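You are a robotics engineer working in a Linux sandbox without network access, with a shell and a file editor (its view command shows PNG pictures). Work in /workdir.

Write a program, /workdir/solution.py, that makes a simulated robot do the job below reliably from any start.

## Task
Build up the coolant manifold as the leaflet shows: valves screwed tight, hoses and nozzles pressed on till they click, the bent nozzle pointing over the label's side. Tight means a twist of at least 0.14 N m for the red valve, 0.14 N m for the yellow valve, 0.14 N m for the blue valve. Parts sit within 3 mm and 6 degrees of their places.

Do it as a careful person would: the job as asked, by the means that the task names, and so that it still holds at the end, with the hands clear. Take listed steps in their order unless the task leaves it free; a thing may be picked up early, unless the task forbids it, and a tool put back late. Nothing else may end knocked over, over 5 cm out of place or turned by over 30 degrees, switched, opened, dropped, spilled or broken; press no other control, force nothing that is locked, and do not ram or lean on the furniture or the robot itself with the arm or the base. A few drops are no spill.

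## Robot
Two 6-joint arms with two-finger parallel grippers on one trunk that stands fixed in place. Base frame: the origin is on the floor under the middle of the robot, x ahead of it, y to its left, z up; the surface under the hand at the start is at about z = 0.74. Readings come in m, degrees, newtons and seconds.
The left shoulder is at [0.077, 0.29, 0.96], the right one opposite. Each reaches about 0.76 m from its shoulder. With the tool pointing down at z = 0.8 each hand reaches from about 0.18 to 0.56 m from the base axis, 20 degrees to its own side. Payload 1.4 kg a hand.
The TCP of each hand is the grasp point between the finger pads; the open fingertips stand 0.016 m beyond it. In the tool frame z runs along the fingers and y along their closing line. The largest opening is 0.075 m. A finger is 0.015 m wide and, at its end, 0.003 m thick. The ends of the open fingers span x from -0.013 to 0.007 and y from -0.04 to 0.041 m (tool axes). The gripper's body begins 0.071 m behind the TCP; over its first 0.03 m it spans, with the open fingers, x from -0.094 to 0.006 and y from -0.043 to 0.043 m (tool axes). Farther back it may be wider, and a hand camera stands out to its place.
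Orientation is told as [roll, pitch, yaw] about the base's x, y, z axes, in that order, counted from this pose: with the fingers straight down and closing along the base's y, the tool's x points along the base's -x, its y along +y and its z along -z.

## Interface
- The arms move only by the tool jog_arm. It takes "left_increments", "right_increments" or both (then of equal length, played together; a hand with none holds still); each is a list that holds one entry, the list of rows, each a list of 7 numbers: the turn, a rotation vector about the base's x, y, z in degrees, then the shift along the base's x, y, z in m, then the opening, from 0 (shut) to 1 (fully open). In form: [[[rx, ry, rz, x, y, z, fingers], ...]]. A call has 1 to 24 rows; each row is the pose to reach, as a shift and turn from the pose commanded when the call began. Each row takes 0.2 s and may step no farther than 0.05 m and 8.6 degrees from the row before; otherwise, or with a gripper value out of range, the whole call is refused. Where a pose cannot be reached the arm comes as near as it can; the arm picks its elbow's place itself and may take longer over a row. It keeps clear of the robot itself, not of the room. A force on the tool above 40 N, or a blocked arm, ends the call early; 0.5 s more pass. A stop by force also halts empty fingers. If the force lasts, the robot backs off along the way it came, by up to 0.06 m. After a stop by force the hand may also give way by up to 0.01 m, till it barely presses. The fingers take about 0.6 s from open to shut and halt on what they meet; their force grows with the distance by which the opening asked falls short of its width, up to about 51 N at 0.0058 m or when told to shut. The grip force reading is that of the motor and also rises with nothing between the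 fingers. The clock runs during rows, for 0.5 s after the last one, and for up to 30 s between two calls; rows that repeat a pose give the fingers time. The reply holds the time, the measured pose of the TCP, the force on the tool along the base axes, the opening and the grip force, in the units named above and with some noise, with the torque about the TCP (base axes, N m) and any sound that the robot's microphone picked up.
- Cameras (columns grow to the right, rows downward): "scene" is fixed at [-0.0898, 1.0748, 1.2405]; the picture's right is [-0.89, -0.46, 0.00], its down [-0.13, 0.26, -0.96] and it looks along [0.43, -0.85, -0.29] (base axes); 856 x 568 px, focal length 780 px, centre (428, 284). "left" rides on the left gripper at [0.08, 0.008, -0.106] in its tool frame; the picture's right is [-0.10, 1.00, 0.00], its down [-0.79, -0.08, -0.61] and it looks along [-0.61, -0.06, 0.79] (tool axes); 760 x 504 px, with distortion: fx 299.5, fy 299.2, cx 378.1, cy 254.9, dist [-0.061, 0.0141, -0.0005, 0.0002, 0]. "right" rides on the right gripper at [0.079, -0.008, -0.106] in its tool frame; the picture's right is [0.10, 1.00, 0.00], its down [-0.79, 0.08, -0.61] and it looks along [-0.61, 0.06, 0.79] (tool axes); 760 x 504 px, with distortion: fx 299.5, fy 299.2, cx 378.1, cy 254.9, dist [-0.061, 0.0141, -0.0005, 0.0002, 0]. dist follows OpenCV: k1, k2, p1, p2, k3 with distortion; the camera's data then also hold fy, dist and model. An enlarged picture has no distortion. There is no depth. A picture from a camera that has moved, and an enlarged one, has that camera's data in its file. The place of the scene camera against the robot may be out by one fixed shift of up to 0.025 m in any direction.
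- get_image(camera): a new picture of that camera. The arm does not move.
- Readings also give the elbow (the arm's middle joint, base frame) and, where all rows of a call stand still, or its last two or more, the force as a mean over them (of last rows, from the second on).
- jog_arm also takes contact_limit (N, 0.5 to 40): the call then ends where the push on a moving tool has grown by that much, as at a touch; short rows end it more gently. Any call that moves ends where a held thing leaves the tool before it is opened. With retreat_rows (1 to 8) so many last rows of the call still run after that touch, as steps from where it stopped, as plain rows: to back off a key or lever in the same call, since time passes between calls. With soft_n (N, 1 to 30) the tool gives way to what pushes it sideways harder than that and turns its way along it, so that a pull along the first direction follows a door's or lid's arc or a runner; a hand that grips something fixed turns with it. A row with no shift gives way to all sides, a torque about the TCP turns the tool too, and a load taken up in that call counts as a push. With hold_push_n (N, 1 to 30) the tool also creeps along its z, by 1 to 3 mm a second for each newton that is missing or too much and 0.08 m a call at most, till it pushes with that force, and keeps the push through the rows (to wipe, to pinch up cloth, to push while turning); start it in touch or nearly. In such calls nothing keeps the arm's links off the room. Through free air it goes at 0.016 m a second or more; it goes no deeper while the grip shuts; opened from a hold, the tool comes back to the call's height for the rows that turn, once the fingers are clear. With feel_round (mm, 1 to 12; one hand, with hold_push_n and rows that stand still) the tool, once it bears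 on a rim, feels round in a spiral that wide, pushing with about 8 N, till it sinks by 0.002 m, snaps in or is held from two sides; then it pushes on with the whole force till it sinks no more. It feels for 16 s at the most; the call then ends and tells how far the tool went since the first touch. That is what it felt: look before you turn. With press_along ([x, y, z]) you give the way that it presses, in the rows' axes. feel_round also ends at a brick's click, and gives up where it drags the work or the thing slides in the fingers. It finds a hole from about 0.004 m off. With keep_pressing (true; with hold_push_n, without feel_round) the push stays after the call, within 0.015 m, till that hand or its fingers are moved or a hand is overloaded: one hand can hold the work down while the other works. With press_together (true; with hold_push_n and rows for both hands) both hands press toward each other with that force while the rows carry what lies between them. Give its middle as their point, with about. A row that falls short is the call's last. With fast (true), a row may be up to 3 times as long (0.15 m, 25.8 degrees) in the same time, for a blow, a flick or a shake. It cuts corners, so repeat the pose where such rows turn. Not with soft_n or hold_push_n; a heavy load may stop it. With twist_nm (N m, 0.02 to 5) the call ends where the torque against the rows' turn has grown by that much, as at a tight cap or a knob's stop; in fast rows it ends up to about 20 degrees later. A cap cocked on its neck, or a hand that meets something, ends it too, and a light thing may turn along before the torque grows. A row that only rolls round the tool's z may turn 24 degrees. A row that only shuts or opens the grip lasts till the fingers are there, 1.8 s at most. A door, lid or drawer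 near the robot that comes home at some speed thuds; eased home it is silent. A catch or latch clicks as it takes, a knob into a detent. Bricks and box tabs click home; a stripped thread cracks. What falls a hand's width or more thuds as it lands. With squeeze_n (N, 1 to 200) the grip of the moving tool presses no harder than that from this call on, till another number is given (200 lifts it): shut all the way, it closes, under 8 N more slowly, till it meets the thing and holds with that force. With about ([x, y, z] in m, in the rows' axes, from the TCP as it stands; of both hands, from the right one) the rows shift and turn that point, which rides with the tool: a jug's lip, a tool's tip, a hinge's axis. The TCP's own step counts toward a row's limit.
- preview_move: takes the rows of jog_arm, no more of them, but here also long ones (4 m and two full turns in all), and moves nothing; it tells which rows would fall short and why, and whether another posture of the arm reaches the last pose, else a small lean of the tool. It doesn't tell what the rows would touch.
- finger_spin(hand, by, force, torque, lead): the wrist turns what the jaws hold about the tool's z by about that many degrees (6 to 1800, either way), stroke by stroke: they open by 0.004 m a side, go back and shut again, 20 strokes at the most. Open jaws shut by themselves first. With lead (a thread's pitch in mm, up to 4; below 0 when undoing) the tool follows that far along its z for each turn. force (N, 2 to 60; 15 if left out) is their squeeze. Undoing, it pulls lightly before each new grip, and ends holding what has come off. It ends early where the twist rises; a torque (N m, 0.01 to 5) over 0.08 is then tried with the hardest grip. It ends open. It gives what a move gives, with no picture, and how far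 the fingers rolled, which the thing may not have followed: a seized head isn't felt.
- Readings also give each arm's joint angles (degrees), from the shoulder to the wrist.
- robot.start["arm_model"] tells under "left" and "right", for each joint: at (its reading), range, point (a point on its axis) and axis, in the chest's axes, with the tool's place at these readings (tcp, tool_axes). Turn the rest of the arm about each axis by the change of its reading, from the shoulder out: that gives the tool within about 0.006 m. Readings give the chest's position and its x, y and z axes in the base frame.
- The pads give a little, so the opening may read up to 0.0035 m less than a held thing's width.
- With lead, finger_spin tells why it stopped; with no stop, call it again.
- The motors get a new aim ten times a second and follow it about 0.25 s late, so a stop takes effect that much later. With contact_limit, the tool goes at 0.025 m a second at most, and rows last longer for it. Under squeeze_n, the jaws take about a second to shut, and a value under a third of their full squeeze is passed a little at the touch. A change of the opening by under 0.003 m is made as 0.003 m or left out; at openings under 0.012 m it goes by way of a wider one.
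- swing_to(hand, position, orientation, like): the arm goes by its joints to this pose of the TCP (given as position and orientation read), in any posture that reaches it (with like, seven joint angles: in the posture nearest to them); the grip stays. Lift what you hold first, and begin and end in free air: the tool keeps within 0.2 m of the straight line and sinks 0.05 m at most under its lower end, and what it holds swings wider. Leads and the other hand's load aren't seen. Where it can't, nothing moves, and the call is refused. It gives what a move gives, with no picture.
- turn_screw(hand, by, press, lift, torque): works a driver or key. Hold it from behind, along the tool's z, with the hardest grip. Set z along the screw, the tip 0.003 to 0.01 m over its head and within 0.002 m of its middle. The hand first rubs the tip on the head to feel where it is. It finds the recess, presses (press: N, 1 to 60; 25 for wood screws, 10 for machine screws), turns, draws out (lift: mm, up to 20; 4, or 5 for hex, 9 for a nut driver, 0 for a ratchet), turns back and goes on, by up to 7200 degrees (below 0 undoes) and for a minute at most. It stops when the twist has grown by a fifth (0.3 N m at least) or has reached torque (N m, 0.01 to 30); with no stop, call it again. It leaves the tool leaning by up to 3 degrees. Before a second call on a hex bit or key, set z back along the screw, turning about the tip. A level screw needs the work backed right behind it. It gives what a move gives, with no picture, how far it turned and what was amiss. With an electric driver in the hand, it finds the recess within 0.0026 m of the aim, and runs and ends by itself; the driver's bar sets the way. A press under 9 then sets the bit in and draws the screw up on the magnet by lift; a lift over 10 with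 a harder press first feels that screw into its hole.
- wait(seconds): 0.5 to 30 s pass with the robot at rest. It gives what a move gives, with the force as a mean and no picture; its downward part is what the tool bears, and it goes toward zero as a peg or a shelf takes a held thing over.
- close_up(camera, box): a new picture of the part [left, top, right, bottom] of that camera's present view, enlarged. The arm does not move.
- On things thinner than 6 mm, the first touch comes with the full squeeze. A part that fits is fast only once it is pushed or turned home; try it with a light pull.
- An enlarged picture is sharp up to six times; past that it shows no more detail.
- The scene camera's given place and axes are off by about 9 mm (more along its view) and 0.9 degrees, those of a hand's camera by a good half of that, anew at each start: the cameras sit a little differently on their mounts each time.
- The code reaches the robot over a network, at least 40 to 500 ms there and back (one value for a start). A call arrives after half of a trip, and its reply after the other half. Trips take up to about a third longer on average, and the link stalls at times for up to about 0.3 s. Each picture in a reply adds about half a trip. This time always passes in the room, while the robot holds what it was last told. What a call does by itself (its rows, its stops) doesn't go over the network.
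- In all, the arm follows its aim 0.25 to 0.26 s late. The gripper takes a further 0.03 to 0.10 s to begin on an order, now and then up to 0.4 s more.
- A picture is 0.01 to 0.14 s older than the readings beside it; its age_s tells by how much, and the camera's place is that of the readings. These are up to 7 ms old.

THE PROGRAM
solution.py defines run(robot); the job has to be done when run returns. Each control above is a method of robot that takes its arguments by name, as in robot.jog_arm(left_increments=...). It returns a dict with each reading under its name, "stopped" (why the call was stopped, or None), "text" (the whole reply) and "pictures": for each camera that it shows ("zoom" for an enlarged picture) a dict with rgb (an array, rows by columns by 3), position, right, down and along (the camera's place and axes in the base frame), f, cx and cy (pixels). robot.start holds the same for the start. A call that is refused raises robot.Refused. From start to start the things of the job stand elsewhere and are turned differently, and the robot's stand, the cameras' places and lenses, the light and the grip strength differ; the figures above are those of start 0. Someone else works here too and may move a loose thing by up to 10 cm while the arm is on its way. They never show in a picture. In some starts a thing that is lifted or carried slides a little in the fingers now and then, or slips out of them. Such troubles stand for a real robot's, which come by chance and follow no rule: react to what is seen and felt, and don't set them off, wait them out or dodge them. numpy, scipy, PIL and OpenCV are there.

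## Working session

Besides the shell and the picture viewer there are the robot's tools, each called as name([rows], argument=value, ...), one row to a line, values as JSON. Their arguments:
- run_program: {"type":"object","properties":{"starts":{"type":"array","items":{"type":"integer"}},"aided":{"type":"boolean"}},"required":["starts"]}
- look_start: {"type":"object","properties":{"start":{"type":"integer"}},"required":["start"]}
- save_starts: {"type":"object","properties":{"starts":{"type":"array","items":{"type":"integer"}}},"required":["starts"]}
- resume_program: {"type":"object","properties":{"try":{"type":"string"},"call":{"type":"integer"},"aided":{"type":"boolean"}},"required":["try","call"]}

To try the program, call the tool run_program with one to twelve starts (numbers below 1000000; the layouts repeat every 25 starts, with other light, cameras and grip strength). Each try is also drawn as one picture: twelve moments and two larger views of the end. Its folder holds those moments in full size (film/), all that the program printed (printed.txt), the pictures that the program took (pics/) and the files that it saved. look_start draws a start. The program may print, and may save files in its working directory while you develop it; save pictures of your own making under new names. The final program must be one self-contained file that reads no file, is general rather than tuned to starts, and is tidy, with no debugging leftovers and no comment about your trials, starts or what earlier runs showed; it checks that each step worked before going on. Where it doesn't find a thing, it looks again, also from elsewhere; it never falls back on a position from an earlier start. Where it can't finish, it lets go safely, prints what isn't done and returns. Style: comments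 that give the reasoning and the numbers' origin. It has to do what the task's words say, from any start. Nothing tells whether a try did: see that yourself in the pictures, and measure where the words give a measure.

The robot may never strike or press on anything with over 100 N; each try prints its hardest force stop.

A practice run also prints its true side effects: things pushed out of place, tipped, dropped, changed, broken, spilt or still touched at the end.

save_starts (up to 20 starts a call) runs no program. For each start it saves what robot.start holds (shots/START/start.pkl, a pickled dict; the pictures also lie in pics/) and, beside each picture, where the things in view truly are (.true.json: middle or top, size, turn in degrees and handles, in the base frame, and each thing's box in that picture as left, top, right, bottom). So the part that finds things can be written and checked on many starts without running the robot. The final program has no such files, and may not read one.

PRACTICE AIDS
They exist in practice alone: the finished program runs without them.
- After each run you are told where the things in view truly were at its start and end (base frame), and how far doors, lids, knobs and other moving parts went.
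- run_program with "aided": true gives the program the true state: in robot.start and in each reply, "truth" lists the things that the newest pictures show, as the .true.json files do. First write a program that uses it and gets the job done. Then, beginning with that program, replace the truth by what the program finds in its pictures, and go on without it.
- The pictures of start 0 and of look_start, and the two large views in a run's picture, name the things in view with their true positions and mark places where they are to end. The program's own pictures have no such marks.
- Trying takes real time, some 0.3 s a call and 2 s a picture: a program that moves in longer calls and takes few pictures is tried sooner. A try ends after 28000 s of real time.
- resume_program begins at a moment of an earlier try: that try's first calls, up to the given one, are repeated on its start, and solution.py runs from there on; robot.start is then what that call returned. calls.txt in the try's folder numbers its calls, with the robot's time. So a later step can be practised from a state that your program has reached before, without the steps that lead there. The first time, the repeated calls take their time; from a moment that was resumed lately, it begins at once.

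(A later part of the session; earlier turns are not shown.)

View /tmp/m.png

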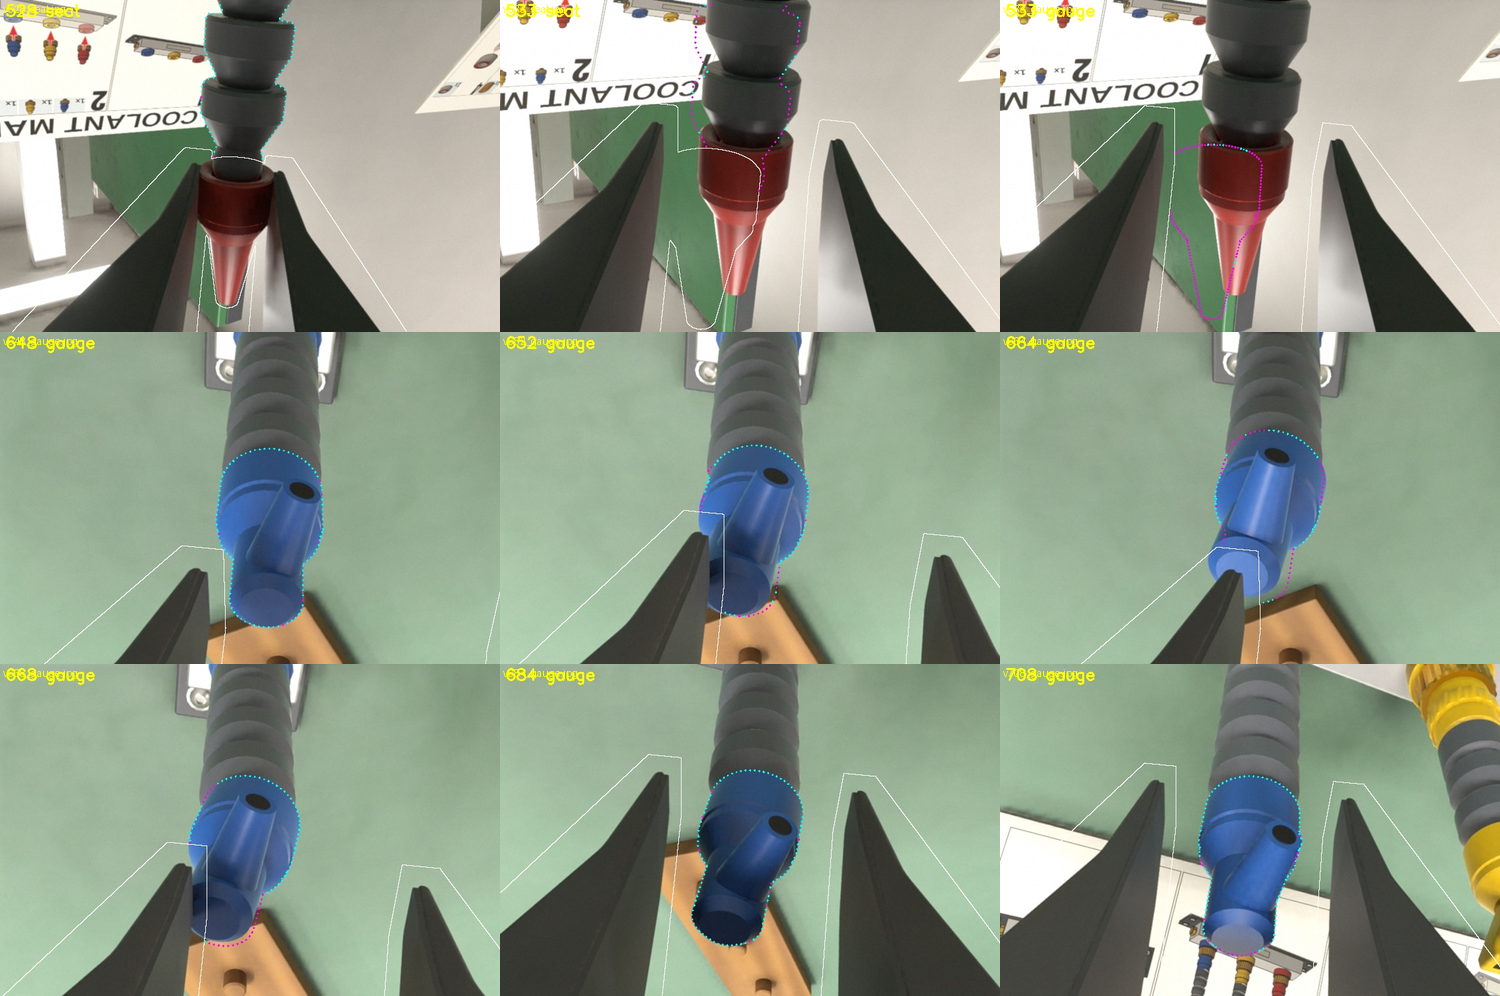

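```bash
cd /workdir/runs/047_start11; awk '/^###/{n=$2; if(n>=643&&n<=689) print $0} /^right_position|^right_orientation|^right_mean force|^right_joint angles|^right_finger_gap/{if(n>=643&&n<=689) printf "   %s", $0; if(n>=643&&n<=689&&$1=="right_joint") print ""}' replies.txt | cut -c1-230; awk '$1>=643 && $1<=689' lags.txt | cut -c1-140; cat ../../dev/kin.py
```

```text
### 643 jog_arm {} 
   right_position: [0.4729, -0.2077, 0.8836]   right_orientation: [-3.5, -72.2, 17.5]   right_finger_gap: 0.0212   right_joint angles: [12.1, 13.3, 0.0, 150.3, -55.8, 88.4, -1.6]
### 644 jog_arm {} 
   right_position: [0.4735, -0.2081, 0.8845]   right_orientation: [-3.4, -72.4, 17.3]   right_finger_gap: 0.0212   right_joint angles: [12.1, 13.3, 0.0, 150.2, -56.0, 88.4, -1.6]
### 645 jog_arm {} 
   right_position: [0.4736, -0.2082, 0.8845]   right_orientation: [-3.4, -72.4, 17.3]   right_mean force: [1.13, 0.34, -0.23]   right_finger_gap: 0.04   right_joint angles: [12.1, 13.3, 0.0, 150.2, -56.0, 88.4, -1.6]
### 646 jog_arm {} 
   right_position: [0.4428, -0.2159, 0.9331]   right_orientation: [-3.8, -73.7, 17.7]   right_finger_gap: 0.04   right_joint angles: [11.8, -4.9, 0.0, 154.3, -43.1, 88.1, -1.7]
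### 647 jog_arm {} 
   right_position: [0.4938, -0.1949, 0.9473]   right_orientation: [3.3, -8.9, -85.7]   right_mean force: [-2.73, -0.47, -0.94]   right_finger_gap: 0.0522   right_joint angles: [11.5, 37.5, 0.0, 61.2, 79.2, 99.2, 96.8]
### 648 close_up {'camera': 'right', 'box': [236, 128, 420, 250]} 
### 649 jog_arm {} 
   right_position: [0.494, -0.1979, 0.9368]   right_orientation: [1.4, -9.1, -85.0]   right_mean force: [-2.77, 1.02, 2.46]   right_finger_gap: 0.04   right_joint angles: [11.1, 39.3, 0.0, 60.4, 79.8, 99.2, 95.9]
### 650 jog_arm {} 
   right_position: [0.4942, -0.1979, 0.9365]   right_orientation: [1.0, -9.1, -84.7]   right_mean force: [-3.39, 0.4, 6.7]   right_finger_gap: 0.04   right_joint angles: [11.1, 39.9, 0.0, 59.6, 80.4, 99.2, 95.7]
### 651 jog_arm {} 
   right_position: [0.4896, -0.1963, 0.9353]   right_orientation: [2.7, -6.5, -85.3]   right_mean force: [0.86, 0.7, 17.68]   right_finger_gap: 0.04   right_joint angles: [10.5, 36.2, 0.0, 66.1, 75.6, 96.7, 95.4]
### 652 close_up {'camera': 'right', 'box': [245, 139, 438, 267]} 
### 653 jog_arm {} 
   right_position: [0.4894, -0.1966, 0.9352]   right_orientation: [2.7, -6.5, -85.0]   right_mean force: [-0.33, 0.69, 15.84]   right_finger_gap: 0.04   right_joint angles: [10.4, 36.3, 0.0, 66.1, 75.6, 96.8, 95.2]
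### 654 jog_arm {} 
   right_position: [0.4894, -0.1966, 0.9352]   right_orientation: [2.7, -6.5, -85.0]   right_mean force: [-1.36, 0.51, 14.81]   right_finger_gap: 0.04   right_joint angles: [10.4, 36.3, 0.0, 66.0, 75.7, 96.8, 95.2]
### 655 jog_arm {} 
   right_position: [0.4893, -0.1966, 0.9352]   right_orientation: [2.7, -6.6, -85.0]   right_mean force: [-0.84, 0.28, 15.52]   right_finger_gap: 0.04   right_joint angles: [10.4, 36.2, 0.0, 66.1, 75.6, 96.8, 95.2]
### 656 jog_arm {'squeeze_n': 200} 
   right_position: [0.478, -0.1977, 0.935]   right_orientation: [0.0, -6.5, -84.1]   right_mean force: [-2.63, 0.95, 15.82]   right_finger_gap: 0.0   right_joint angles: [10.5, 36.2, 0.0, 66.1, 78.1, 96.5, 94.6]
### 657 jog_arm {} 
   right_position: [0.4067, -0.0572, 1.0048]   right_orientation: [2.0, -16.0, 10.2]   right_mean force: [0.02, 0.03, -0.87]   right_finger_gap: 0.075   right_joint angles: [34.5, 30.1, 0.0, 60.0, 74.4, 94.7, 23.4]
### 658 swing_to {'hand': 'right', 'position': [0.40817336959683165, -0.055659292728895124, 1.0067704637045825], 'orientation': [2.3773942740014853, -16.661587068813525, 10.059321182036777], 'like': [34.5, 30.1, 0.0, 60.0, 74.4, 9
   right_position: [0.4074, -0.058, 1.0044]   right_orientation: [2.0, -16.0, 10.0]   right_finger_gap: 0.075   right_joint angles: [34.4, 30.2, 0.0, 59.9, 74.4, 94.7, 23.4]
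### 659 jog_arm {} 
   right_position: [0.3957, -0.07, 0.9971]   right_orientation: [-0.1, -12.3, 10.6]   right_mean force: [1.04, 0.69, 0.7]   right_finger_gap: 0.075   right_joint angles: [34.0, 30.2, 0.0, 61.3, 77.2, 94.9, 23.0]
### 660 get_image {'camera': 'right'} 
### 661 jog_arm {} 
   right_position: [0.4262, -0.3837, 1.0276]   right_orientation: [1.3, -14.2, -5.2]   right_mean force: [2.07, -0.87, 0.81]   right_finger_gap: 0.075   right_joint angles: [-13.3, 21.5, 0.0, 67.0, 77.6, 86.7, -7.9]
### 662 get_image {'camera': 'right'} 
### 663 jog_arm {} 
   right_position: [0.4994, -0.193, 0.9545]   right_orientation: [4.6, -8.5, -85.3]   right_mean force: [-2.95, -0.73, -1.18]   right_finger_gap: 0.052   right_joint angles: [11.5, 37.6, 0.0, 59.4, 79.4, 99.0, 96.2]
### 664 close_up {'camera': 'right', 'box': [223, 127, 408, 250]} 
### 665 jog_arm {} 
   right_position: [0.4878, -0.1958, 0.9363]   right_orientation: [1.1, -9.0, -85.4]   right_mean force: [0.96, 0.09, 4.82]   right_finger_gap: 0.0398   right_joint angles: [11.5, 38.1, 0.0, 62.5, 79.4, 99.1, 96.8]
### 666 jog_arm {} 
   right_position: [0.4875, -0.1955, 0.9358]   right_orientation: [1.0, -9.1, -85.1]   right_mean force: [0.48, 0.16, 7.37]   right_finger_gap: 0.0398   right_joint angles: [11.6, 38.2, 0.0, 62.5, 79.4, 99.1, 96.6]
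### 667 jog_arm {} 
   right_position: [0.4872, -0.1963, 0.9342]   right_orientation: [1.9, -7.3, -84.5]   right_mean force: [0.4, -0.54, 21.99]   right_finger_gap: 0.0398   right_joint angles: [10.8, 36.7, 0.0, 65.5, 76.5, 97.4, 95.1]
### 668 close_up {'camera': 'right', 'box': [250, 138, 447, 268]} 
### 669 jog_arm {} 
   right_position: [0.4886, -0.1967, 0.935]   right_orientation: [2.3, -7.4, -85.1]   right_mean force: [-1.34, -0.73, 16.14]   right_finger_gap: 0.04   right_joint angles: [10.8, 36.6, 0.0, 65.4, 76.4, 97.6, 95.6]
### 670 jog_arm {} 
   right_position: [0.4887, -0.1965, 0.9351]   right_orientation: [2.3, -7.4, -85.3]   right_mean force: [-2.1, 0.0, 18.42]   right_finger_gap: 0.04   right_joint angles: [10.8, 36.6, 0.0, 65.5, 76.4, 97.6, 95.9]
### 671 jog_arm {} 
   right_position: [0.4887, -0.1969, 0.9351]   right_orientation: [2.3, -7.4, -85.4]   right_mean force: [-2.02, 0.22, 16.54]   right_finger_gap: 0.04   right_joint angles: [10.7, 36.6, 0.0, 65.5, 76.4, 97.6, 95.9]
### 672 jog_arm {'squeeze_n': 200} 
   right_position: [0.4788, -0.1981, 0.9348]   right_orientation: [-0.1, -7.4, -85.1]   right_mean force: [-3.13, 0.31, 16.62]   right_finger_gap: 0.0   right_joint angles: [10.7, 36.5, 0.0, 65.5, 78.8, 97.4, 95.9]
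### 673 jog_arm {} 
   right_position: [0.4071, -0.0576, 1.0032]   right_orientation: [2.3, -15.8, 10.1]   right_mean force: [0.09, 0.52, -0.58]   right_finger_gap: 0.075   right_joint angles: [34.3, 30.2, 0.0, 60.2, 74.2, 94.2, 23.2]
### 674 swing_to {'hand': 'right', 'position': [0.40817190546472293, -0.05640624847795653, 1.00414540235712], 'orientation': [2.5925154685329335, -16.25145969418798, 9.956719283507264], 'like': [34.3, 30.2, 0.0, 60.2, 74.2, 94.2, 
   right_position: [0.4075, -0.0575, 1.0028]   right_orientation: [2.2, -15.8, 10.1]   right_finger_gap: 0.075   right_joint angles: [34.3, 30.3, 0.0, 60.1, 74.3, 94.4, 23.3]
### 675 jog_arm {} 
   right_position: [0.3955, -0.0692, 0.9991]   right_orientation: [0.3, -12.4, 9.8]   right_mean force: [2.22, 1.54, 0.69]   right_finger_gap: 0.075   right_joint angles: [34.0, 30.2, 0.0, 60.9, 77.5, 94.7, 23.6]
### 676 get_image {'camera': 'right'} 
### 677 jog_arm {} 
   right_position: [0.4299, -0.3822, 1.0291]   right_orientation: [1.4, -14.6, -5.2]   right_mean force: [2.26, -0.94, 1.0]   right_finger_gap: 0.075   right_joint angles: [-13.1, 22.0, 0.0, 66.1, 77.6, 86.6, -7.7]
### 678 get_image {'camera': 'right'} 
### 679 jog_arm {} 
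   right_position: [0.4952, -0.1932, 0.9514]   right_orientation: [3.4, -8.8, -80.4]   right_mean force: [-2.67, -0.78, -1.02]   right_finger_gap: 0.052   right_joint angles: [11.5, 38.0, 0.0, 59.4, 79.4, 98.9, 91.4]
### 680 close_up {'camera': 'right', 'box': [229, 127, 417, 252]} 
### 681 jog_arm {} 
   right_position: [0.477, -0.1983, 0.9314]   right_orientation: [-1.2, -9.4, -79.7]   right_mean force: [0.15, 0.02, 0.61]   right_finger_gap: 0.04   right_joint angles: [11.5, 37.8, 0.0, 64.1, 79.5, 99.3, 91.5]
### 682 jog_arm {} 
   right_position: [0.4762, -0.1993, 0.9253]   right_orientation: [-2.2, -9.9, -79.8]   right_mean force: [-0.53, -0.43, 0.45]   right_finger_gap: 0.04   right_joint angles: [11.6, 38.7, 0.0, 64.1, 79.7, 99.9, 91.8]
### 683 jog_arm {} 
   right_position: [0.4792, -0.1985, 0.9049]   right_orientation: [-1.3, -8.7, -79.2]   right_mean force: [-0.12, 0.45, 0.99]   right_finger_gap: 0.04   right_joint angles: [11.1, 38.6, 0.0, 68.9, 73.9, 98.7, 90.6]
### 684 close_up {'camera': 'right', 'box': [245, 165, 483, 322]} 
### 685 jog_arm {} 
   right_position: [0.4783, -0.2, 0.9]   right_orientation: [-2.1, -8.7, -78.9]   right_mean force: [-0.23, 0.23, 0.4]   right_finger_gap: 0.04   right_joint angles: [11.0, 39.2, 0.0, 69.0, 73.8, 98.7, 90.2]
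### 686 jog_arm {} 
   right_position: [0.4768, -0.2006, 0.9026]   right_orientation: [-2.7, -8.7, -78.8]   right_mean force: [-2.85, -0.33, -0.47]   right_finger_gap: 0.04   right_joint angles: [10.9, 39.5, 0.0, 68.0, 75.2, 98.7, 90.2]
### 687 jog_arm {} 
   right_position: [0.4797, -0.2, 0.9053]   right_orientation: [-2.4, -8.6, -78.9]   right_mean force: [-3.17, -0.66, -0.62]   right_finger_gap: 0.04   right_joint angles: [10.9, 39.8, 0.0, 66.8, 75.8, 98.6, 90.2]
### 688 jog_arm {'squeeze_n': 200} 
   right_position: [0.478, -0.2005, 0.9055]   right_orientation: [-2.8, -8.5, -78.8]   right_mean force: [-2.06, -0.25, -0.22]   right_finger_gap: 0.0214   right_joint angles: [10.9, 39.9, 0.0, 66.7, 76.2, 98.6, 90.1]
### 689 jog_arm {} 
   right_position: [0.4733, -0.2067, 0.9061]   right_orientation: [1.0, -7.3, 7.6]   right_mean force: [1.87, 0.55, 0.51]   right_finger_gap: 0.0214   right_joint angles: [12.1, 38.6, 0.0, 68.9, 65.1, 89.5, 4.4]
643 right 20.3 4.1 0 -0.12 -0.54 1.06 3.54 -0.33 0.17 12.1 13.4 150.2 -55.8 -1.6 -1.6
644 right 2.6 0.5 0 0.1 -0.19 -0.02 -0.23 -0.01 0.1 12.1 13.3 150.2 -56.0 -1.6 -1.6
645 right 2.6 0.5 0 0.13 -0.2 0.0 -0.24 0.01 0.11 12.0 13.3 150.2 -56.0 -1.6 -1.6
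646 right 13.9 2.8 0 -0.14 -1.14 0.89 2.92 -0.77 0.18 11.8 -4.9 154.3 -43.2 -1.9 -1.7
647 right 6.7 1.8 0 -0.42 1.09 -0.99 1.36 0.62 0.59 11.5 37.4 61.3 79.1 9.2 96.8
649 right 16.9 2.9 0 -0.48 2.04 0.03 0.63 0.65 -0.81 11.1 39.4 60.3 79.9 9.2 96.0
650 right 28.1 4.1 0 -0.45 3.06 0.91 -0.04 0.87 -0.54 11.1 40.0 59.4 80.5 9.2 95.7
651 right 49.9 6.2 0 -0.37 4.95 2.81 -1.7 0.81 -0.63 10.5 36.3 66.0 75.7 6.7 95.5
653 right 51.9 6.9 0 -0.33 5.02 2.82 -1.47 2.55 -0.47 10.4 36.2 66.1 75.6 6.7 95.1
654 right 52.1 7.1 0 -0.33 4.98 2.91 -1.34 2.49 -0.47 10.4 36.2 66.1 75.6 6.7 95.1
655 right 52.1 7.1 0 -0.37 4.99 2.9 -1.22 2.39 -0.51 10.5 36.2 66.1 75.6 6.8 95.2
656 right 50.7 4.9 0 -0.36 4.93 2.99 -3.85 2.73 0.09 10.4 36.3 66.0 78.2 6.5 94.6
657 right 16.5 2.0 0 0.02 -1.91 -0.6 0.96 -1.0 -0.82 34.5 30.2 59.8 74.5 4.7 23.4
659 right 8.2 1.7 0 -0.28 -0.22 0.19 1.69 -0.31 -0.41 34.0 30.3 61.2 77.2 5.0 23.0
661 right 11.9 1.2 0 0.45 -1.09 -0.36 1.62 -0.82 -0.28 -13.4 21.5 67.1 77.5 -3.3 -8.0
663 right 5.4 1.7 0 0.24 1.12 -0.79 1.08 0.79 1.05 11.5 37.7 59.3 79.4 9.0 96.2
665 right 25.0 4.8 0 0.25 2.11 1.5 1.18 0.9 0.65 11.5 38.1 62.6 79.3 9.1 96.8
666 right 33.8 6.4 0 0.17 3.33 1.52 1.16 0.81 -1.12 11.6 38.2 62.6 79.3 9.2 96.6
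667 right 60.1 7.0 0 -0.15 5.89 3.74 -2.73 0.19 -0.45 10.8 36.7 65.5 76.6 7.4 95.1
669 right 52.4 6.1 0 -0.13 5.32 2.71 -2.4 2.41 1.17 10.8 36.6 65.5 76.4 7.6 95.6
670 right 52.7 6.2 0 -0.16 5.16 3.0 -2.34 2.33 1.11 10.8 36.6 65.4 76.5 7.6 95.8
671 right 52.7 6.3 0 -0.11 5.23 2.89 -2.2 2.42 1.06 10.7 36.6 65.5 76.4 7.6 95.9
672 right 52.0 4.5 0 -0.1 5.19 2.92 -4.56 2.67 1.06 10.7 36.6 65.4 78.8 7.4 95.9
673 right 17.8 1.9 0 0.21 -1.9 -0.89 1.28 -0.61 -0.72 34.3 30.2 60.1 74.2 4.3 23.3
675 right 13.9 1.4 0 -0.25 -1.84 0.67 1.55 0.83 0.77 34.0 30.2 60.9 77.4 4.8 23.7
677 right 12.2 1.2 0 0.17 -1.62 0.86 1.35 -0.74 -0.56 -13.1 22.0 66.1 77.6 -3.4 -7.7
679 right 4.4 1.5 0 0.18 0.71 -0.45 0.97 0.9 0.76 11.5 38.0 59.3 79.5 8.9 91.4
681 right 17.0 3.5 0 0.18 1.26 1.18 1.03 1.02 0.73 11.5 37.8 64.1 79.5 9.4 91.4
682 right 15.3 3.1 0 0.1 1.0 1.25 0.78 0.68 0.37 11.6 38.7 64.1 79.7 9.8 91.8
683 right 12.8 1.4 0 -0.43 1.45 0.59 -1.09 -0.84 -0.61 11.2 38.6 68.9 73.9 8.7 90.6
685 right 10.4 1.1 0 -0.48 1.12 0.57 -1.12 -0.85 -0.61 11.0 39.3 68.9 73.9 8.7 90.2
686 right 3.5 1.8 0 -0.43 1.62 -1.81 1.69 -0.85 -0.56 11.0 39.5 68.0 75.2 8.7 90.2
687 right 5.7 1.8 0 -0.4 1.4 -1.0 1.09 -0.75 -0.58 10.9 39.9 66.7 75.8 8.6 90.2
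688 right 5.6 1.4 0 -0.34 1.42 -1.01 0.7 -0.66 -0.47 10.9 39.9 66.7 76.2 8.5 90.1
689 right 10.9 3.4 0 0.22 -1.67 0.79 -2.05 -0.77 -1.33 12.1 38.6 68.8 65.2 -0.4 4.5
import numpy as np, cv2, pickle, time, itertools, copy
from scipy.spatial.transform import Rotation

UP = np.array([0.0, 0.0, 1.0])
TABLE = 0.74
SIDE = {'left': 1.0, 'right': -1.0}
DOWN = np.diag([-1.0, 1.0, -1.0])

def unit(v):
    v = np.asarray(v, float)
    return v / np.linalg.norm(v, axis=-1, keepdims=True)

def rot(vector_deg):
    return Rotation.from_rotvec(vector_deg, degrees=True).as_matrix()

def rotvec(R):
    return Rotation.from_matrix(R).as_rotvec(degrees=True)

def pose(R=None, p=None):
    R = np.eye(3) if R is None else np.asarray(R)
    p = np.zeros(3) if p is None else np.asarray(p)
    T = np.zeros(np.broadcast_shapes(R.shape[:-2], p.shape[:-1]) + (4, 4))
    T[..., :3, :3], T[..., :3, 3], T[..., 3, 3] = R, p, 1.0
    return T

inv = np.linalg.inv

def apply(T, P):
    return np.asarray(P) @ np.swapaxes(T[..., :3, :3], -1, -2) + (T[..., None, :3, 3] if T.ndim > 2 else T[:3, 3])

def shifted(T, d):
    T = T.copy(); T[..., :3, 3] += d
    return T

UPPER, FORE, FORE_BEND, WRIST = 0.264, 0.2522, 13.76, 0.074
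WRIST_IN_TOOL = np.array([-0.044, 0.0, -0.1663])
LIMITS = np.array([[-148, 148], [-88, 118], [13.76, 175], [-88, 81], [-88, 88], [-118, 118]], float)

def fk(hand, q):
    q = np.asarray(q, float)
    a = np.radians(q)
    zero = np.zeros(q.shape[:-1])
    er = np.stack([np.cos(a[..., 0]), np.sin(a[..., 0]), zero], -1)
    et = np.cross(UP, er)
    def ray(t): return np.sin(t)[..., None] * er + np.cos(t)[..., None] * UP
    pitch = a[..., 1] + a[..., 2] + a[..., 3]
    shoulder = np.array([0.06, 0.3 * SIDE[hand], 0.96]) + 0.02 * er
    elbow = shoulder + UPPER * ray(a[..., 1])
    wrist = elbow + FORE * ray(a[..., 1] + a[..., 2] - np.radians(FORE_BEND))
    R = np.stack([ray(pitch + np.pi / 2), et, ray(pitch)], -1)
    R = R @ Rotation.from_euler('XZ', a[..., 4:6].reshape(-1, 2)).as_matrix().reshape(R.shape)
    return pose(R, wrist + WRIST * ray(pitch) - R @ WRIST_IN_TOOL), elbow, wrist

def ik(hand, T):
    R = T[..., :3, :3]
    w = T[..., :3, 3] + R @ WRIST_IN_TOOL - [0.06, 0.3 * SIDE[hand], 0.96]
    q1 = np.arctan2(w[..., 1], w[..., 0])
    er = np.stack([np.cos(q1), np.sin(q1), 0 * q1], -1)
    z = R[..., :, 2]
    q5 = np.arcsin(np.clip(-(z * np.cross(UP, er)).sum(-1), -1, 1))
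    pitch = np.arctan2((z * er).sum(-1), z[..., 2]) % (2 * np.pi)
    n5 = np.cos(pitch)[..., None] * er - np.sin(pitch)[..., None] * UP
    q6 = np.arctan2(-(R[..., :, 1] * n5).sum(-1), (R[..., :, 0] * n5).sum(-1))
    r = np.hypot(w[..., 0], w[..., 1]) - 0.02 - WRIST * np.sin(pitch)
    h = w[..., 2] - WRIST * np.cos(pitch)
    span = np.hypot(r, h)
    bend = np.arccos(np.clip((span ** 2 - UPPER ** 2 - FORE ** 2) / (2 * UPPER * FORE), -1, 1))
    q2 = np.arctan2(r, h) - np.arctan2(FORE * np.sin(bend), UPPER + FORE * np.cos(bend))
    q3 = bend + np.radians(FORE_BEND)
    q = np.degrees(np.stack([q1, q2, q3, pitch - q2 - q3, q5, q6], -1))
    room = np.minimum(q - LIMITS[:, 0], LIMITS[:, 1] - q)
    room[..., 2] = np.minimum(LIMITS[2, 1] - q[..., 2], (UPPER + FORE - span) * 500)
    return q, room.min(-1)

def read_pose(reply, hand):
    R = Rotation.from_euler('xyz', reply[hand + '_orientation'], degrees=True).as_matrix() @ DOWN
    return pose(R, reply[hand + '_position'])

def read_joints(reply, hand):
    a = np.array(reply[hand + '_joint angles'], float)
    s = -SIDE[hand]
    return np.array([s * a[0], a[1], a[3], a[4], s * (a[5] - 90), s * a[6]])

def tool_pose(p, heading=0.0, lean=0.0, side=0.0):
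    return pose(rot([0, 0, heading]) @ rot([side, 0, 0]) @ rot([0, -lean, 0]) @ DOWN, p)
```

```bash
cd /workdir/dev; cat vis.py shapes.py
```

```text
from kin import *
#BEGIN
def ramp(x, zero, one):
    return np.clip((x - zero) / (one - zero), 0.0, 1.0)


def chroma(rgb):
    logs = np.log(rgb + 4.0)
    return logs[..., 0] - logs[..., 1], logs[..., 2] - logs[..., 1]


def likeness(rgb, colour, cast):
    u, v = chroma(rgb)
    u, v = u - cast[0], v - cast[1]
    hue, strength = np.degrees(np.arctan2(v, u)), np.hypot(u, v)
    green = -(0.86 * u + 0.51 * v)
    if colour == 'red':
        return ramp(hue, -40, -28) * ramp(hue, 30, 15) * ramp(strength, 0.2, 0.5)
    if colour == 'yellow':
        return ramp(hue, -115, -100) * ramp(hue, -58, -68) * ramp(strength, 0.35, 0.7)
    if colour == 'brass':
        return ramp(hue, -115, -100) * ramp(hue, -40, -52) * ramp(strength, 0.35, 0.7)
    if colour == 'blue':
        return ramp(hue, 85, 105) * ramp(hue, 170, 150) * ramp(strength, 0.15, 0.35)
    if colour == 'wood':
        return ramp(hue, -76, -68) * ramp(hue, -28, -38) * ramp(strength, 0.15, 0.3) * ramp(strength, 1.3, 1.0)
    if colour == 'bench':
        return ramp(green, 0.09, 0.16) * ramp(np.abs(0.51 * u - 0.86 * v), 0.22, 0.12)
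    if colour == 'grey':
        return ramp(green, 0.18, 0.10) * ramp(strength, 0.28, 0.16)
    return np.ones_like(u)


def colour_cast(rgb):
    smooth = cv2.blur(rgb.astype(np.float32), (3, 3))[::2, ::2]
    u, v = chroma(smooth)
    green = (u < -0.08) & (u > -0.45) & (v < -0.03) & (v > -0.4) & (smooth[..., 1] > 70)
    return np.array([np.median(u[green]) + 0.2, np.median(v[green]) + 0.12])


class Picture:
    def __init__(self, data, cast):
        self.rgb = data['rgb'].astype(np.float32)
        self.smooth = cv2.GaussianBlur(self.rgb, (0, 0), 0.7)
        self.size = np.array(self.rgb.shape[1::-1])
        self.f = np.array([data['f'], data.get('fy', data['f'])])
        self.centre = np.array([data['cx'], data['cy']]) - 0.5
        self.dist = data.get('dist')
        self.cast = cast
        self.maps = {}

    def project(self, P):
        xy = P[..., :2] / np.maximum(P[..., 2:], 0.005)
        if self.dist is not None:
            k1, k2, p1, p2, _ = self.dist
            x, y = xy[..., 0], xy[..., 1]
            r2 = np.minimum(x * x + y * y, 3.0)
            s = 1 + k1 * r2 + k2 * r2 * r2
            xy = np.stack([x * s + 2 * p1 * x * y + p2 * (r2 + 2 * x * x),
                           y * s + 2 * p2 * x * y + p1 * (r2 + 2 * y * y)], -1)
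        return xy * self.f + self.centre

    def ray(self, uv):
        uv = np.asarray(uv, float)
        xy = (uv - self.centre) / self.f
        for _ in range(6):
            P = np.concatenate([xy, np.ones_like(xy[..., :1])], -1)
            xy = xy + (uv - self.project(P)) / self.f
        return P

    def inside(self, uv, border=0):
        return ((uv >= border) & (uv <= self.size - 1 - border)).all(-1)

    def map(self, colour):
        if colour not in self.maps:
            self.maps[colour] = likeness(self.smooth, colour, self.cast).astype(np.float32)
        return self.maps[colour]


def sample(image, uv):
    uv = uv.astype(np.float32)
    return cv2.remap(image, uv[..., 0], uv[..., 1], cv2.INTER_LINEAR, borderMode=cv2.BORDER_REPLICATE)


def lathe(profile_mm, n=32):
    a = np.arange(n) * 2 * np.pi / n
    z, r = np.array(profile_mm, float).T / 1000
    r = r[:, None] * (1 + (1 - np.cos(np.pi / n)) * 2 / 3)
    return np.stack(np.broadcast_arrays(r * np.cos(a), r * np.sin(a), z[:, None]), -1).reshape(-1, 3)


def block(x, y, z):
    return np.array([[a, b, c] for a in x for b in y for c in z], float) / 1000


def placed(body, T):
    return [(apply(T, points), colour) for points, colour in body]


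def draw(mask, uv, value=1):
    hull = cv2.convexHull(np.clip(uv, -4000, 4000).astype(np.float32))
    cv2.fillConvexPoly(mask, np.round(hull * 8).astype(np.int32), value, shift=3)


def silhouette(picture, body, X):
    mask = np.zeros(picture.rgb.shape[:2], np.uint8)
    for points, _ in body:
        P = apply(X, points)
        P = P[P[:, 2] > 0.01]
        if len(P) > 3:
            draw(mask, picture.project(P))
    return mask


def outline(picture, body, X, hidden=None, count=260):
    rims = []
    mask = silhouette(picture, [piece for piece in body if piece[1] != 'metal'], X)
    for points, colour in body:
        P = apply(X, points)
        if colour is None or P[:, 2].min() < 0.02:
            continue
        order = cv2.convexHull((P[:, :2] / P[:, 2:]).astype(np.float32), returnPoints=False).ravel()
        ring = points[np.append(order, order[0])]
        run = np.append(0, np.cumsum(np.linalg.norm(np.diff(picture.project(apply(X, ring)), axis=0), axis=1)))
        rims.append((ring, run, colour))
    spacing = max(2.0, min(8.0, sum(run[-1] for _, run, _ in rims) / count))
    found = [np.zeros((0, 3)), np.zeros((0, 2)), np.zeros(0, 'U6')]
    for ring, run, colour in rims:
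        at = np.arange(0.5 * spacing, run[-1], spacing)[:, None] + [0, -1, 1]
        P = np.stack([np.interp(at, run, ring[:, k], period=run[-1]) for k in range(3)], -1)
        uv = picture.project(apply(X, P.reshape(-1, 3))).reshape(-1, 3, 2)
        along = unit(uv[:, 2] - uv[:, 1] + 1e-9)
        normal = np.stack([along[:, 1], -along[:, 0]], -1)
        keep = picture.inside(uv[:, 0], 4)
        x, y = np.clip(np.round(uv[:, 0] + 2.2 * normal), 0, picture.size - 1).astype(int).T
        keep &= mask[y, x] == 0
        if hidden is not None:
            keep &= hidden[y, x] == 0
        found = [np.concatenate(pair) for pair in zip(found, (P[keep, 0], normal[keep], np.full(keep.sum(), colour, 'U6')))]
    return found


def find_edges(picture, uv, normal, colours, reach, per_mm):
    deep = int(np.clip(2 * per_mm, 3, 20))
    steps = np.arange(-reach - deep - 1, reach + deep + 2)
    line = uv[:, None] + steps[:, None] * normal[:, None]
    along = normal[:, None, ::-1] * [1, -1]
    rgb = sum(sample(picture.smooth, line + k * along) for k in (-1, 0, 1)) / 3
    root = np.sqrt(rgb + 10)
    slope = np.linalg.norm(np.roll(root, -1, 1) - np.roll(root, 1, 1), axis=2)
    same = np.zeros(line.shape[:2])
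    for colour in set(colours):
        same[colours == colour] = likeness(rgb[colours == colour], colour, picture.cast)

    def at(values, offset):
        return values[:, deep + 1 + offset:][:, :2 * reach + 1]

    def most(values, offsets):
        return np.maximum.reduce([at(values, k) for k in offsets])

    before, here, after = at(slope, -1), at(slope, 0), at(slope, 1)
    sharp = np.maximum(here - np.minimum(at(slope, -3), at(slope, 3)), 0)
    coloured = (np.minimum(here / 1.2, 1 + here / 20) * (0.03 + most(same, range(-deep, -1)))
                * (1 - 0.93 * at(same, 3)))
    plain = (np.minimum(sharp / 0.5, 1 + sharp / 20) * (0.25 + 0.75 * most(same, range(-deep, -1)))
             * (1 - 0.5 * at(same, 3)))
    if deep > 5:
        plain *= 1 - 0.6 * ramp(most(slope, range(4, deep * 2 // 3 + 1)), 0.3, 0.7)
    score = np.where(np.isin(colours, ('grey', 'metal'))[:, None], plain, coloured)
    score *= (here >= before) & (here >= after) & (here > 0.2)
    offsets = np.arange(-reach, reach + 1)
    score *= np.exp(-0.75 * (offsets / reach) ** 2)
    best = score.argmax(1)
    rows = np.arange(len(best))
    a, b, c = before[rows, best], here[rows, best], after[rows, best]
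    shift = offsets[best] + np.clip(0.5 * (a - c) / np.minimum(a - 2 * b + c, -1e-6), -0.5, 0.5)
    return shift, np.minimum(score[rows, best] * 2.5, 1.0)


def nudge(X, step):
    return X @ pose(Rotation.from_rotvec(step[:3]).as_matrix(), step[3:])


def departure(X0, X):
    D = inv(X0) @ X
    return np.r_[Rotation.from_matrix(D[:3, :3]).as_rotvec(), D[:3, 3]]


def edge_terms(picture, body, X, hidden, reach):
    points, normal, colours = outline(picture, body, X, hidden)
    if not len(points):
        return np.zeros((0, 6)), np.zeros(0), np.zeros(0)
    uv = picture.project(apply(X, points))
    per_mm = picture.f[0] / np.median(apply(X, points)[:, 2]) / 1000
    shift, weight = find_edges(picture, uv, normal, colours, reach, per_mm)
    motions = [np.cross(axis, points) for axis in np.eye(3)] + list(np.eye(3))
    J = np.stack([((picture.project(apply(X, points + 1e-6 * m)) - uv) * normal).sum(1) / 1e-6 for m in motions], 1)
    return J, shift, weight


def fit(views, body, X, spread, reaches=(12, 8, 5, 3, 3, 3), X0=None):
    X0 = X if X0 is None else X0
    prior = inv(spread)
    for reach in reaches:
        J, shift, weight = (np.concatenate(t) for t in zip(*[edge_terms(p, body, X, h, reach) for p, h in views]))
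        step, off = np.zeros(6), departure(X0, X)
        for scale in (reach, reach / 2, max(reach / 4, 0.7), max(reach / 6, 0.6)):
            w = weight / (1 + ((shift - J @ step) / scale) ** 2) ** 2 / max(2.0, reach / 2) ** 2
            H = (J.T * w) @ J + prior
            step = np.linalg.solve(H, (J.T * w) @ shift - prior @ off)
        X = nudge(X, step)
    good = (np.abs(shift - J @ step) < 1.3) & (weight > 0.3)
    return X, inv(H), good.sum() / max(len(good), 20)
#END
def camera_pose(p):
    R=np.array([p['right'],p['down'],p['along']]).T; u,_,v=np.linalg.svd(R)
    return pose(u@v,p['position'])
def overlay(picture,body,X,hidden=None,img=None,reach=3):
    img=picture.rgb.astype('u1').copy() if img is None else img
    P,n,c=outline(picture,body,X,hidden)
    if not len(P): return img
    uv=picture.project(apply(X,P)); s,w=find_edges(picture,uv,n,c,reach,picture.f[0]/np.median(apply(X,P)[:,2])/1000)
    for a,b,ww in zip(uv,s,w): cv2.circle(img,tuple(np.round(a*8).astype(int)),10,(0,255,255) if abs(b)<1.3 and ww>.3 else (255,0,255),-1,shift=3)
    return img
from vis import *
#BEGIN
COLOURS = ('red', 'yellow', 'blue')
PORT_SPACING, RING_RADIUS, BLOCK_TOP, RING_TOP = 75.0, 15.8, 28.0, 39.7
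PORTS = {colour: np.array([0, k * PORT_SPACING, RING_TOP]) / 1000 for colour, k in zip(COLOURS, (1, 0, -1))}
RINGS = [(lathe([(BLOCK_TOP, RING_RADIUS), (RING_TOP - 1, RING_RADIUS), (RING_TOP, RING_RADIUS - 1)])
          + port * [1, 1, 0], colour) for colour, port in PORTS.items()]


def ball(top):
    return lathe([(top - 12, 5), (top - 9.5, 6.5), (top - 7, 7), (top - 5, 7), (top - 2.5, 6.2), (top - 1, 5.27), (top, 3.9)])


def valve(colour):
    return [(lathe([(0, 4.9), (2.5, 4.9)]), 'brass'), (lathe([(2.5, 5.7), (9, 5.7)]), None),
            (lathe([(9, 13), (10, 13.9), (22, 13.9), (23, 13)]), 'brass'),
            (lathe([(23, 11), (47, 11), (49, 9)]), colour), (lathe([(31.3, 12.4), (38.5, 12.4)]), colour),
            (ball(61), colour)]


def hose(links):
    body = [(lathe([(0, 10.2), (0.7, 11), (12, 11), (16.3, 6.4)]), 'grey')]
    body += [(lathe([(z, 10.4), (z + 1, 11), (z + 7.8, 11), (z + 15.8, 6.7)]), 'grey') for z in 16 * np.arange(1, links + 1)]
    return body + [(ball(27.5 + 16 * links), 'grey')]


def nozzle(colour):
    body = [lathe([(0, 10.3), (0.7, 11), (12.1, 11)]), lathe([(12.1, 10.45), (15, 10.45), (20.8, 6.8)])]
    if colour == 'red':
        body += [lathe([(20.8, 6.8), (44.5, 2.85)])]
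    elif colour == 'yellow':
        body += [np.vstack([block([-3.1, 3.1], [-5.4, 5.4], [20.8]), block([-3.3, 3.3], [-15.7, 15.7], [39.7, 41.8]),
                            block([-2.7, 2.7], [-15.1, 15.1], [42.4])])]
    else:
        body += [lathe([(20.8, 6.85), (35.6, 6.85), (37.9, 4.4)]),
                 apply(pose(rot([0, -90, 0]), [0, 0, 0.0296]), lathe([(3, 5.55), (21.6, 3.4)]))]
    return [(points, colour) for points in body]


def finger(side, gap, grow=0.0):
    """One finger in the tool frame: a triangular plate, flat inside, thickening toward its root."""
    inner = gap * 500 - grow
    return np.vstack([block([x0 - grow, 6 + grow], [side * inner, side * (inner + thick + 2 * grow)], [z])
                      for x0, thick, z in ((-6, 3, 16 + grow), (-94, 30, -71))])


def gripper(gap, grow=0.0):
    return [(finger(side, gap, grow), None) for side in (-1, 1)] + [(block([-94, 8], [-50, 50], [-100, -66]), None)]
```

```bash
cd /workdir/dev; cat parts.py
```

```text
from calib import *
#BEGIN
class Kind:
    """A part: its shape, and how it lies on a level top (tilt of its axis, turns about it, height of its middle)."""

    def __init__(self, name, body, colour, length, tilt, height, rolls=(0,)):
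        self.name, self.body, self.colour, self.length = name, body, colour, length / 1000
        self.family = name.split()[1]
        self.round = self.family != 'nozzle' or colour == 'red'
        self.points = np.vstack([points for points, _ in body])
        self.middle = np.array([0, 0, self.length / 2])
        self.tilt, self.rolls = tilt, rolls
        self.rests = [pose(rot([0, 0, heading]) @ rot([0, tilt, 0]) @ rot([0, 0, roll]), [0, 0, TABLE + height / 1000])
                      @ pose(p=-self.middle) for heading in range(0, 360, 12) for roll in rolls]
        if self.family != 'valve':
            self.rests += [pose(rot([0, 0, heading]), [0, 0, TABLE + (0.012 if self.family == 'hose' else 0)])
                           for heading in range(0, 1 if self.round else 360, 20)]


VALVES = [Kind(colour + ' valve', valve(colour), colour, 61, 97, 13) for colour in COLOURS]
HOSES = [Kind(name + ' hose', hose(links), 'grey', 27.5 + 16 * links, 90, 11)
         for name, links in (('long', 4), ('short', 2), ('medium', 3))]
NOZZLES = [Kind('jet nozzle', nozzle('red'), 'red', 45, 104, 8), Kind('fan nozzle', nozzle('yellow'), 'yellow', 43, 104, 9),
           Kind('bent nozzle', nozzle('blue'), 'blue', 38, 100, 9.5, (105, -105))]
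KINDS = VALVES + HOSES + NOZZLES
MANIFOLD = RINGS + [(block([-19.5, 19.5], [-105, 105], [0, BLOCK_TOP]), None), (block([-23.5, 23.5], [-129, 129], [0, 3]), None),
                    (block([-8, 8], [-113, -105], [6, 22]), None)]


def evidence(view, colour):
    """How much each pixel looks like this colour of part; hoses are told from paper and steel by being dark."""
    if colour != 'grey':
        return view.map(colour)
    if 'hose' not in view.maps:
        bench = np.median(view.smooth[::4, ::4, 1][view.map('bench')[::4, ::4] > 0.5].tolist() or [120])
        view.maps['hose'] = view.map('grey') * ramp(view.smooth[..., 1] / bench, 1.3, 1.05).astype(np.float32)
    return view.maps['hose']


class Patch:
    """The surroundings of one spot, as a camera aimed straight at it would show them, at 1.25 mm a pixel."""

    def __init__(self, view, spot, hidden, half=64):
        self.view, self.spot = view, spot
        self.axes = Rotation.align_vectors([unit(spot)], [UP])[0].as_matrix()
        self.f, self.half = np.linalg.norm(spot) / 0.00125, half
        grid = np.stack(np.meshgrid(*[np.arange(-half, half + 1)] * 2), -1)
        self.uv = view.project(self.ray(grid + half))
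        self.seen = (view.inside(self.uv) & (sample(hidden, self.uv) == 0)).astype(np.float32)
        self.maps = {}

    def ray(self, uv):
        return np.concatenate([(uv - self.half) / self.f, np.ones_like(uv[..., :1])], -1) @ self.axes.T

    def project(self, P):
        P = P @ self.axes
        return P[..., :2] / P[..., 2:] * self.f + self.half

    def gain(self, colour):
        """+1 where a pixel has the colour, -1 where it has not, 0 where it is hidden."""
        if colour not in self.maps:
            self.maps[colour] = (2 * sample(evidence(self.view, colour), self.uv) - 1) * self.seen
        return self.maps[colour]

    def stencils(self, body, X):
        masks = {}
        for points, colour in sorted(body, key=lambda piece: -apply(X, piece[0].mean(0))[2]):
            uv = self.project(apply(X, points))
            for other in masks.values():
                draw(other, uv, 0)
            draw(masks.setdefault(colour or 'brass', np.zeros(self.seen.shape, np.uint8)), uv)
        return masks

    def match(self, body, X, reach):
        """Slide the body's silhouette across the line of sight to where it covers most of its colours."""
        masks = self.stencils(body, X)
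        x, y, w, h = cv2.boundingRect(sum(masks.values()))
        if not w:
            return -np.inf, X
        score = sum(cv2.matchTemplate(np.pad(self.gain(colour), reach)[y:y + h + 2 * reach, x:x + w + 2 * reach],
                                      mask[y:y + h, x:x + w].astype(np.float32), cv2.TM_CCORR) for colour, mask in masks.items())
        _, best, _, at = cv2.minMaxLoc(score)
        return best, shifted(X, self.axes[:, :2] @ (np.array(at) - reach) * 0.00125)

    def slide(self, kind, T, reach):
        """The same for a part at T in the base frame, which stays at its height."""
        C = self.view.camera
        score, X = self.match(kind.body, inv(C) @ T, reach)
        middle = apply(X, kind.middle)
        scale = (apply(T, kind.middle)[2] - C[2, 3]) / min(C[2, :3] @ middle, -0.001)
        return score, shifted(X, middle * (np.clip(scale, 0.8, 1.25) - 1))

    def spill(self, kind, X):
        """Pixels of the part's colour from 2 to 6 mm outside its silhouette: many where it is a piece of something larger."""
        whole = sum(self.stencils(kind.body, X).values())
        return (self.gain(kind.colour)[grown(whole, 5) > grown(whole, 2)] > 0).sum()

    def judge(self, body, X):
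        """Pixels explained, their share of the visible silhouette, and the share of the silhouette that is visible."""
        masks = self.stencils(body, X)
        score = sum((self.gain(colour) * mask).sum() for colour, mask in masks.items())
        whole = sum(masks.values())
        seen = (whole * self.seen).sum()
        return score, score / max(seen, 1), seen / max(whole.sum(), 1)


class Sighting:
    def __init__(self, kind, view, X, covariance, edges, score, cover, visible):
        self.kind, self.view, self.X, self.covariance = kind, view, X, covariance
        self.edges, self.score, self.cover, self.visible = edges, score, cover, visible
        self.merit = score * (0.25 + edges)
        self.good = min(cover, edges) > (0.55 if visible > 0.5 else 0.68) and visible > 0.25

    @property
    def pose(self):
        return self.view.camera @ self.X

    @property
    def middle(self):
        return apply(self.pose, self.kind.middle)

    def compare(self, views):
        """Add up what this reading explains in all these pictures, near ones counting most; it may be 4 mm off in each."""
        pose_, total, weights = self.pose, 0.0, 1.0
        for view, hidden in views:
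            X = inv(view.camera) @ pose_
            middle = apply(X, self.kind.middle)
            if middle[2] > 0.1 and view.inside(view.project(middle), 5):
                patch = Patch(view, middle, hidden, 48)
                score, X = patch.match(self.kind.body, X, 4)
                weight = min(1, 0.35 / middle[2]) ** 2
                total += weight * max(0, score - 1.5 * patch.spill(self.kind, X))
                weights += weight * patch.judge(self.kind.body, X)[2]
        self.support = total / weights * ramp(self.edges, 0.4, 1.0) * (1 + 0.3 * self.visible)

    def covered_by(self, other):
        """Whether the other part, if it is there, accounts for the pixels that this reading comes from."""
        X = inv(self.view.camera) @ other.pose
        if np.linalg.norm(np.cross(apply(X, other.kind.middle), unit(apply(self.X, self.kind.middle)))) > 0.07:
            return False
        own = silhouette(self.view, self.kind.body, self.X)
        return (own & grown(silhouette(self.view, other.kind.body, X), 4)).sum() > 0.45 * own.sum()


def refine(kind, view, X, hidden, degrees=8, metres=0.005, first=4.0):
    """Fit the part's outline, starting from X, which is known to these degrees and metres in the base's axes."""
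    middle = apply(X, kind.middle)
    axes = np.kron(np.eye(2), (view.camera @ X)[:3, :3])
    prior = axes.T @ spread(degrees, metres) @ axes
    if kind.round:
        prior[2], prior[:, 2], prior[2, 2] = 0, 0, 1e-8
    per_mm = view.f[0] / middle[2] / 1000
    reaches = [max(3, round(mm * per_mm)) for mm in first * np.array([1, 1, 0.6, 0.4, 0.25, 0.1, 0])]
    centred = pose(p=kind.middle)
    X, covariance, edges = fit([(view, hidden)], placed(kind.body, inv(centred)), X @ centred, prior, reaches)
    X = X @ inv(centred)
    return Sighting(kind, view, X, covariance, edges, *Patch(view, middle, hidden).judge(kind.body, X))


def identify(view, uv, kinds, hidden):
    """Those of these kinds of part, lying or standing, that best explain what the picture shows round this pixel."""
    C = view.camera
    patch = Patch(view, apply(inv(C), view.onto(uv, TABLE + 0.011)), hidden)
    sightings = []
    for kind in kinds:
        tries = []
        for rest in kind.rests:
            middle = apply(rest, kind.middle)
            tries.append(patch.slide(kind, shifted(rest, view.onto(uv, middle[2]) - middle), 20))
        tries.sort(key=lambda entry: -entry[0])
        taken = []
        for score, X in tries:
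            same = [X[:3, 2] @ Y[:3, 2] > 0.85 and (kind.round or X[:3, 0] @ Y[:3, 0] > 0.7) for Y in taken]
            if score > max(80, 0.7 * tries[0][0]) and len(taken) < 3 and not any(same):
                taken.append(X)
        sightings += [refine(kind, view, X, hidden) for X in taken]
    best = max([seen.merit for seen in sightings], default=0)
    return [seen for seen in sightings if seen.merit > 0.55 * best and seen.cover > 0.4 and seen.edges > 0.45]


def on_seat(view, hidden, kind, poses):
    """The reading, if there is one, that the part stands at one of these poses."""
    X = [inv(view.camera) @ T for T in poses]
    if not X or not view.inside(view.project(apply(X[0], kind.middle)), 10):
        return []
    patch = Patch(view, apply(X[0], kind.middle), hidden)
    X = max((patch.match(kind.body, start, 4) for start in X), key=lambda tried: tried[0])[1]
    seen = refine(kind, view, X, hidden, degrees=[4, 4, 10], metres=0.003)
    return [seen] if seen.cover > 0.4 and seen.edges > 0.45 else []


def grown(mask, pixels):
    return cv2.dilate(mask, cv2.getStructuringElement(cv2.MORPH_ELLIPSE, (2 * round(pixels) + 1,) * 2))


def spots(view, colour, hidden):
    """Pixels in the middle of part-sized patches of this colour that border on the bench."""
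    C = view.camera
    per_mm = view.f[0] / np.linalg.norm(view.onto(view.size / 2, TABLE) - C[:3, 3]) / 1000
    mask = ((evidence(view, colour) > 0.5) & (hidden == 0)).astype(np.uint8)
    mask = cv2.morphologyEx(mask, cv2.MORPH_OPEN, np.ones((max(3, round(3 * per_mm)),) * 2, np.uint8))
    count, labels, stats, centres = cv2.connectedComponentsWithStats(mask)
    found = []
    for k in np.nonzero(stats[1:, 4] > 40)[0] + 1:
        P = view.onto(centres[k], TABLE + 0.011)
        scale = view.f[0] / apply(inv(C), P)[2] / 1000
        if 150 < stats[k, 4] / scale ** 2 < 6000 and np.linalg.norm(P - C[:3, 3]) < 0.6:
            own = (labels == k).astype(np.uint8)
            rim = (grown(own, 5 * scale) > grown(own, 2 * scale)) & (hidden == 0)
            if rim.any() and view.map('bench')[rim].mean() > 0.3:
                found.append(centres[k])
    return found


def find_parts(views, kinds, seats=None):
    """The poses of these kinds of part in (view, hidden pixels) pairs. One picture can't tell a standing hose from
    one that lies pointing away, so every reading of every picture is held against all the other pictures."""
    found = {}
    for colour in sorted({kind.colour for kind in kinds}):
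        alike = [kind for kind in kinds if kind.colour == colour]
        sightings = [seen for view, hidden in views for uv in spots(view, colour, hidden) for seen in identify(view, uv, alike, hidden)]
        for (view, hidden), kind in itertools.product(views, alike):
            sightings += on_seat(view, hidden, kind, (seats or {}).get(kind, []))
        for seen in sightings:
            seen.compare(views)
        sightings.sort(key=lambda seen: -seen.support)
        best = 0, {}
        for order in itertools.permutations(alike):
            chosen = {}
            for kind in order:
                for seen in sightings:
                    if seen.kind is kind and seen.support > 0 and not any(
                            seen.covered_by(other) or other.covered_by(seen) for other in chosen.values()):
                        chosen[kind] = seen
                        break
            best = max(best, (sum(seen.support for seen in chosen.values()), chosen), key=lambda entry: entry[0])
        found.update(best[1])
    return found
```

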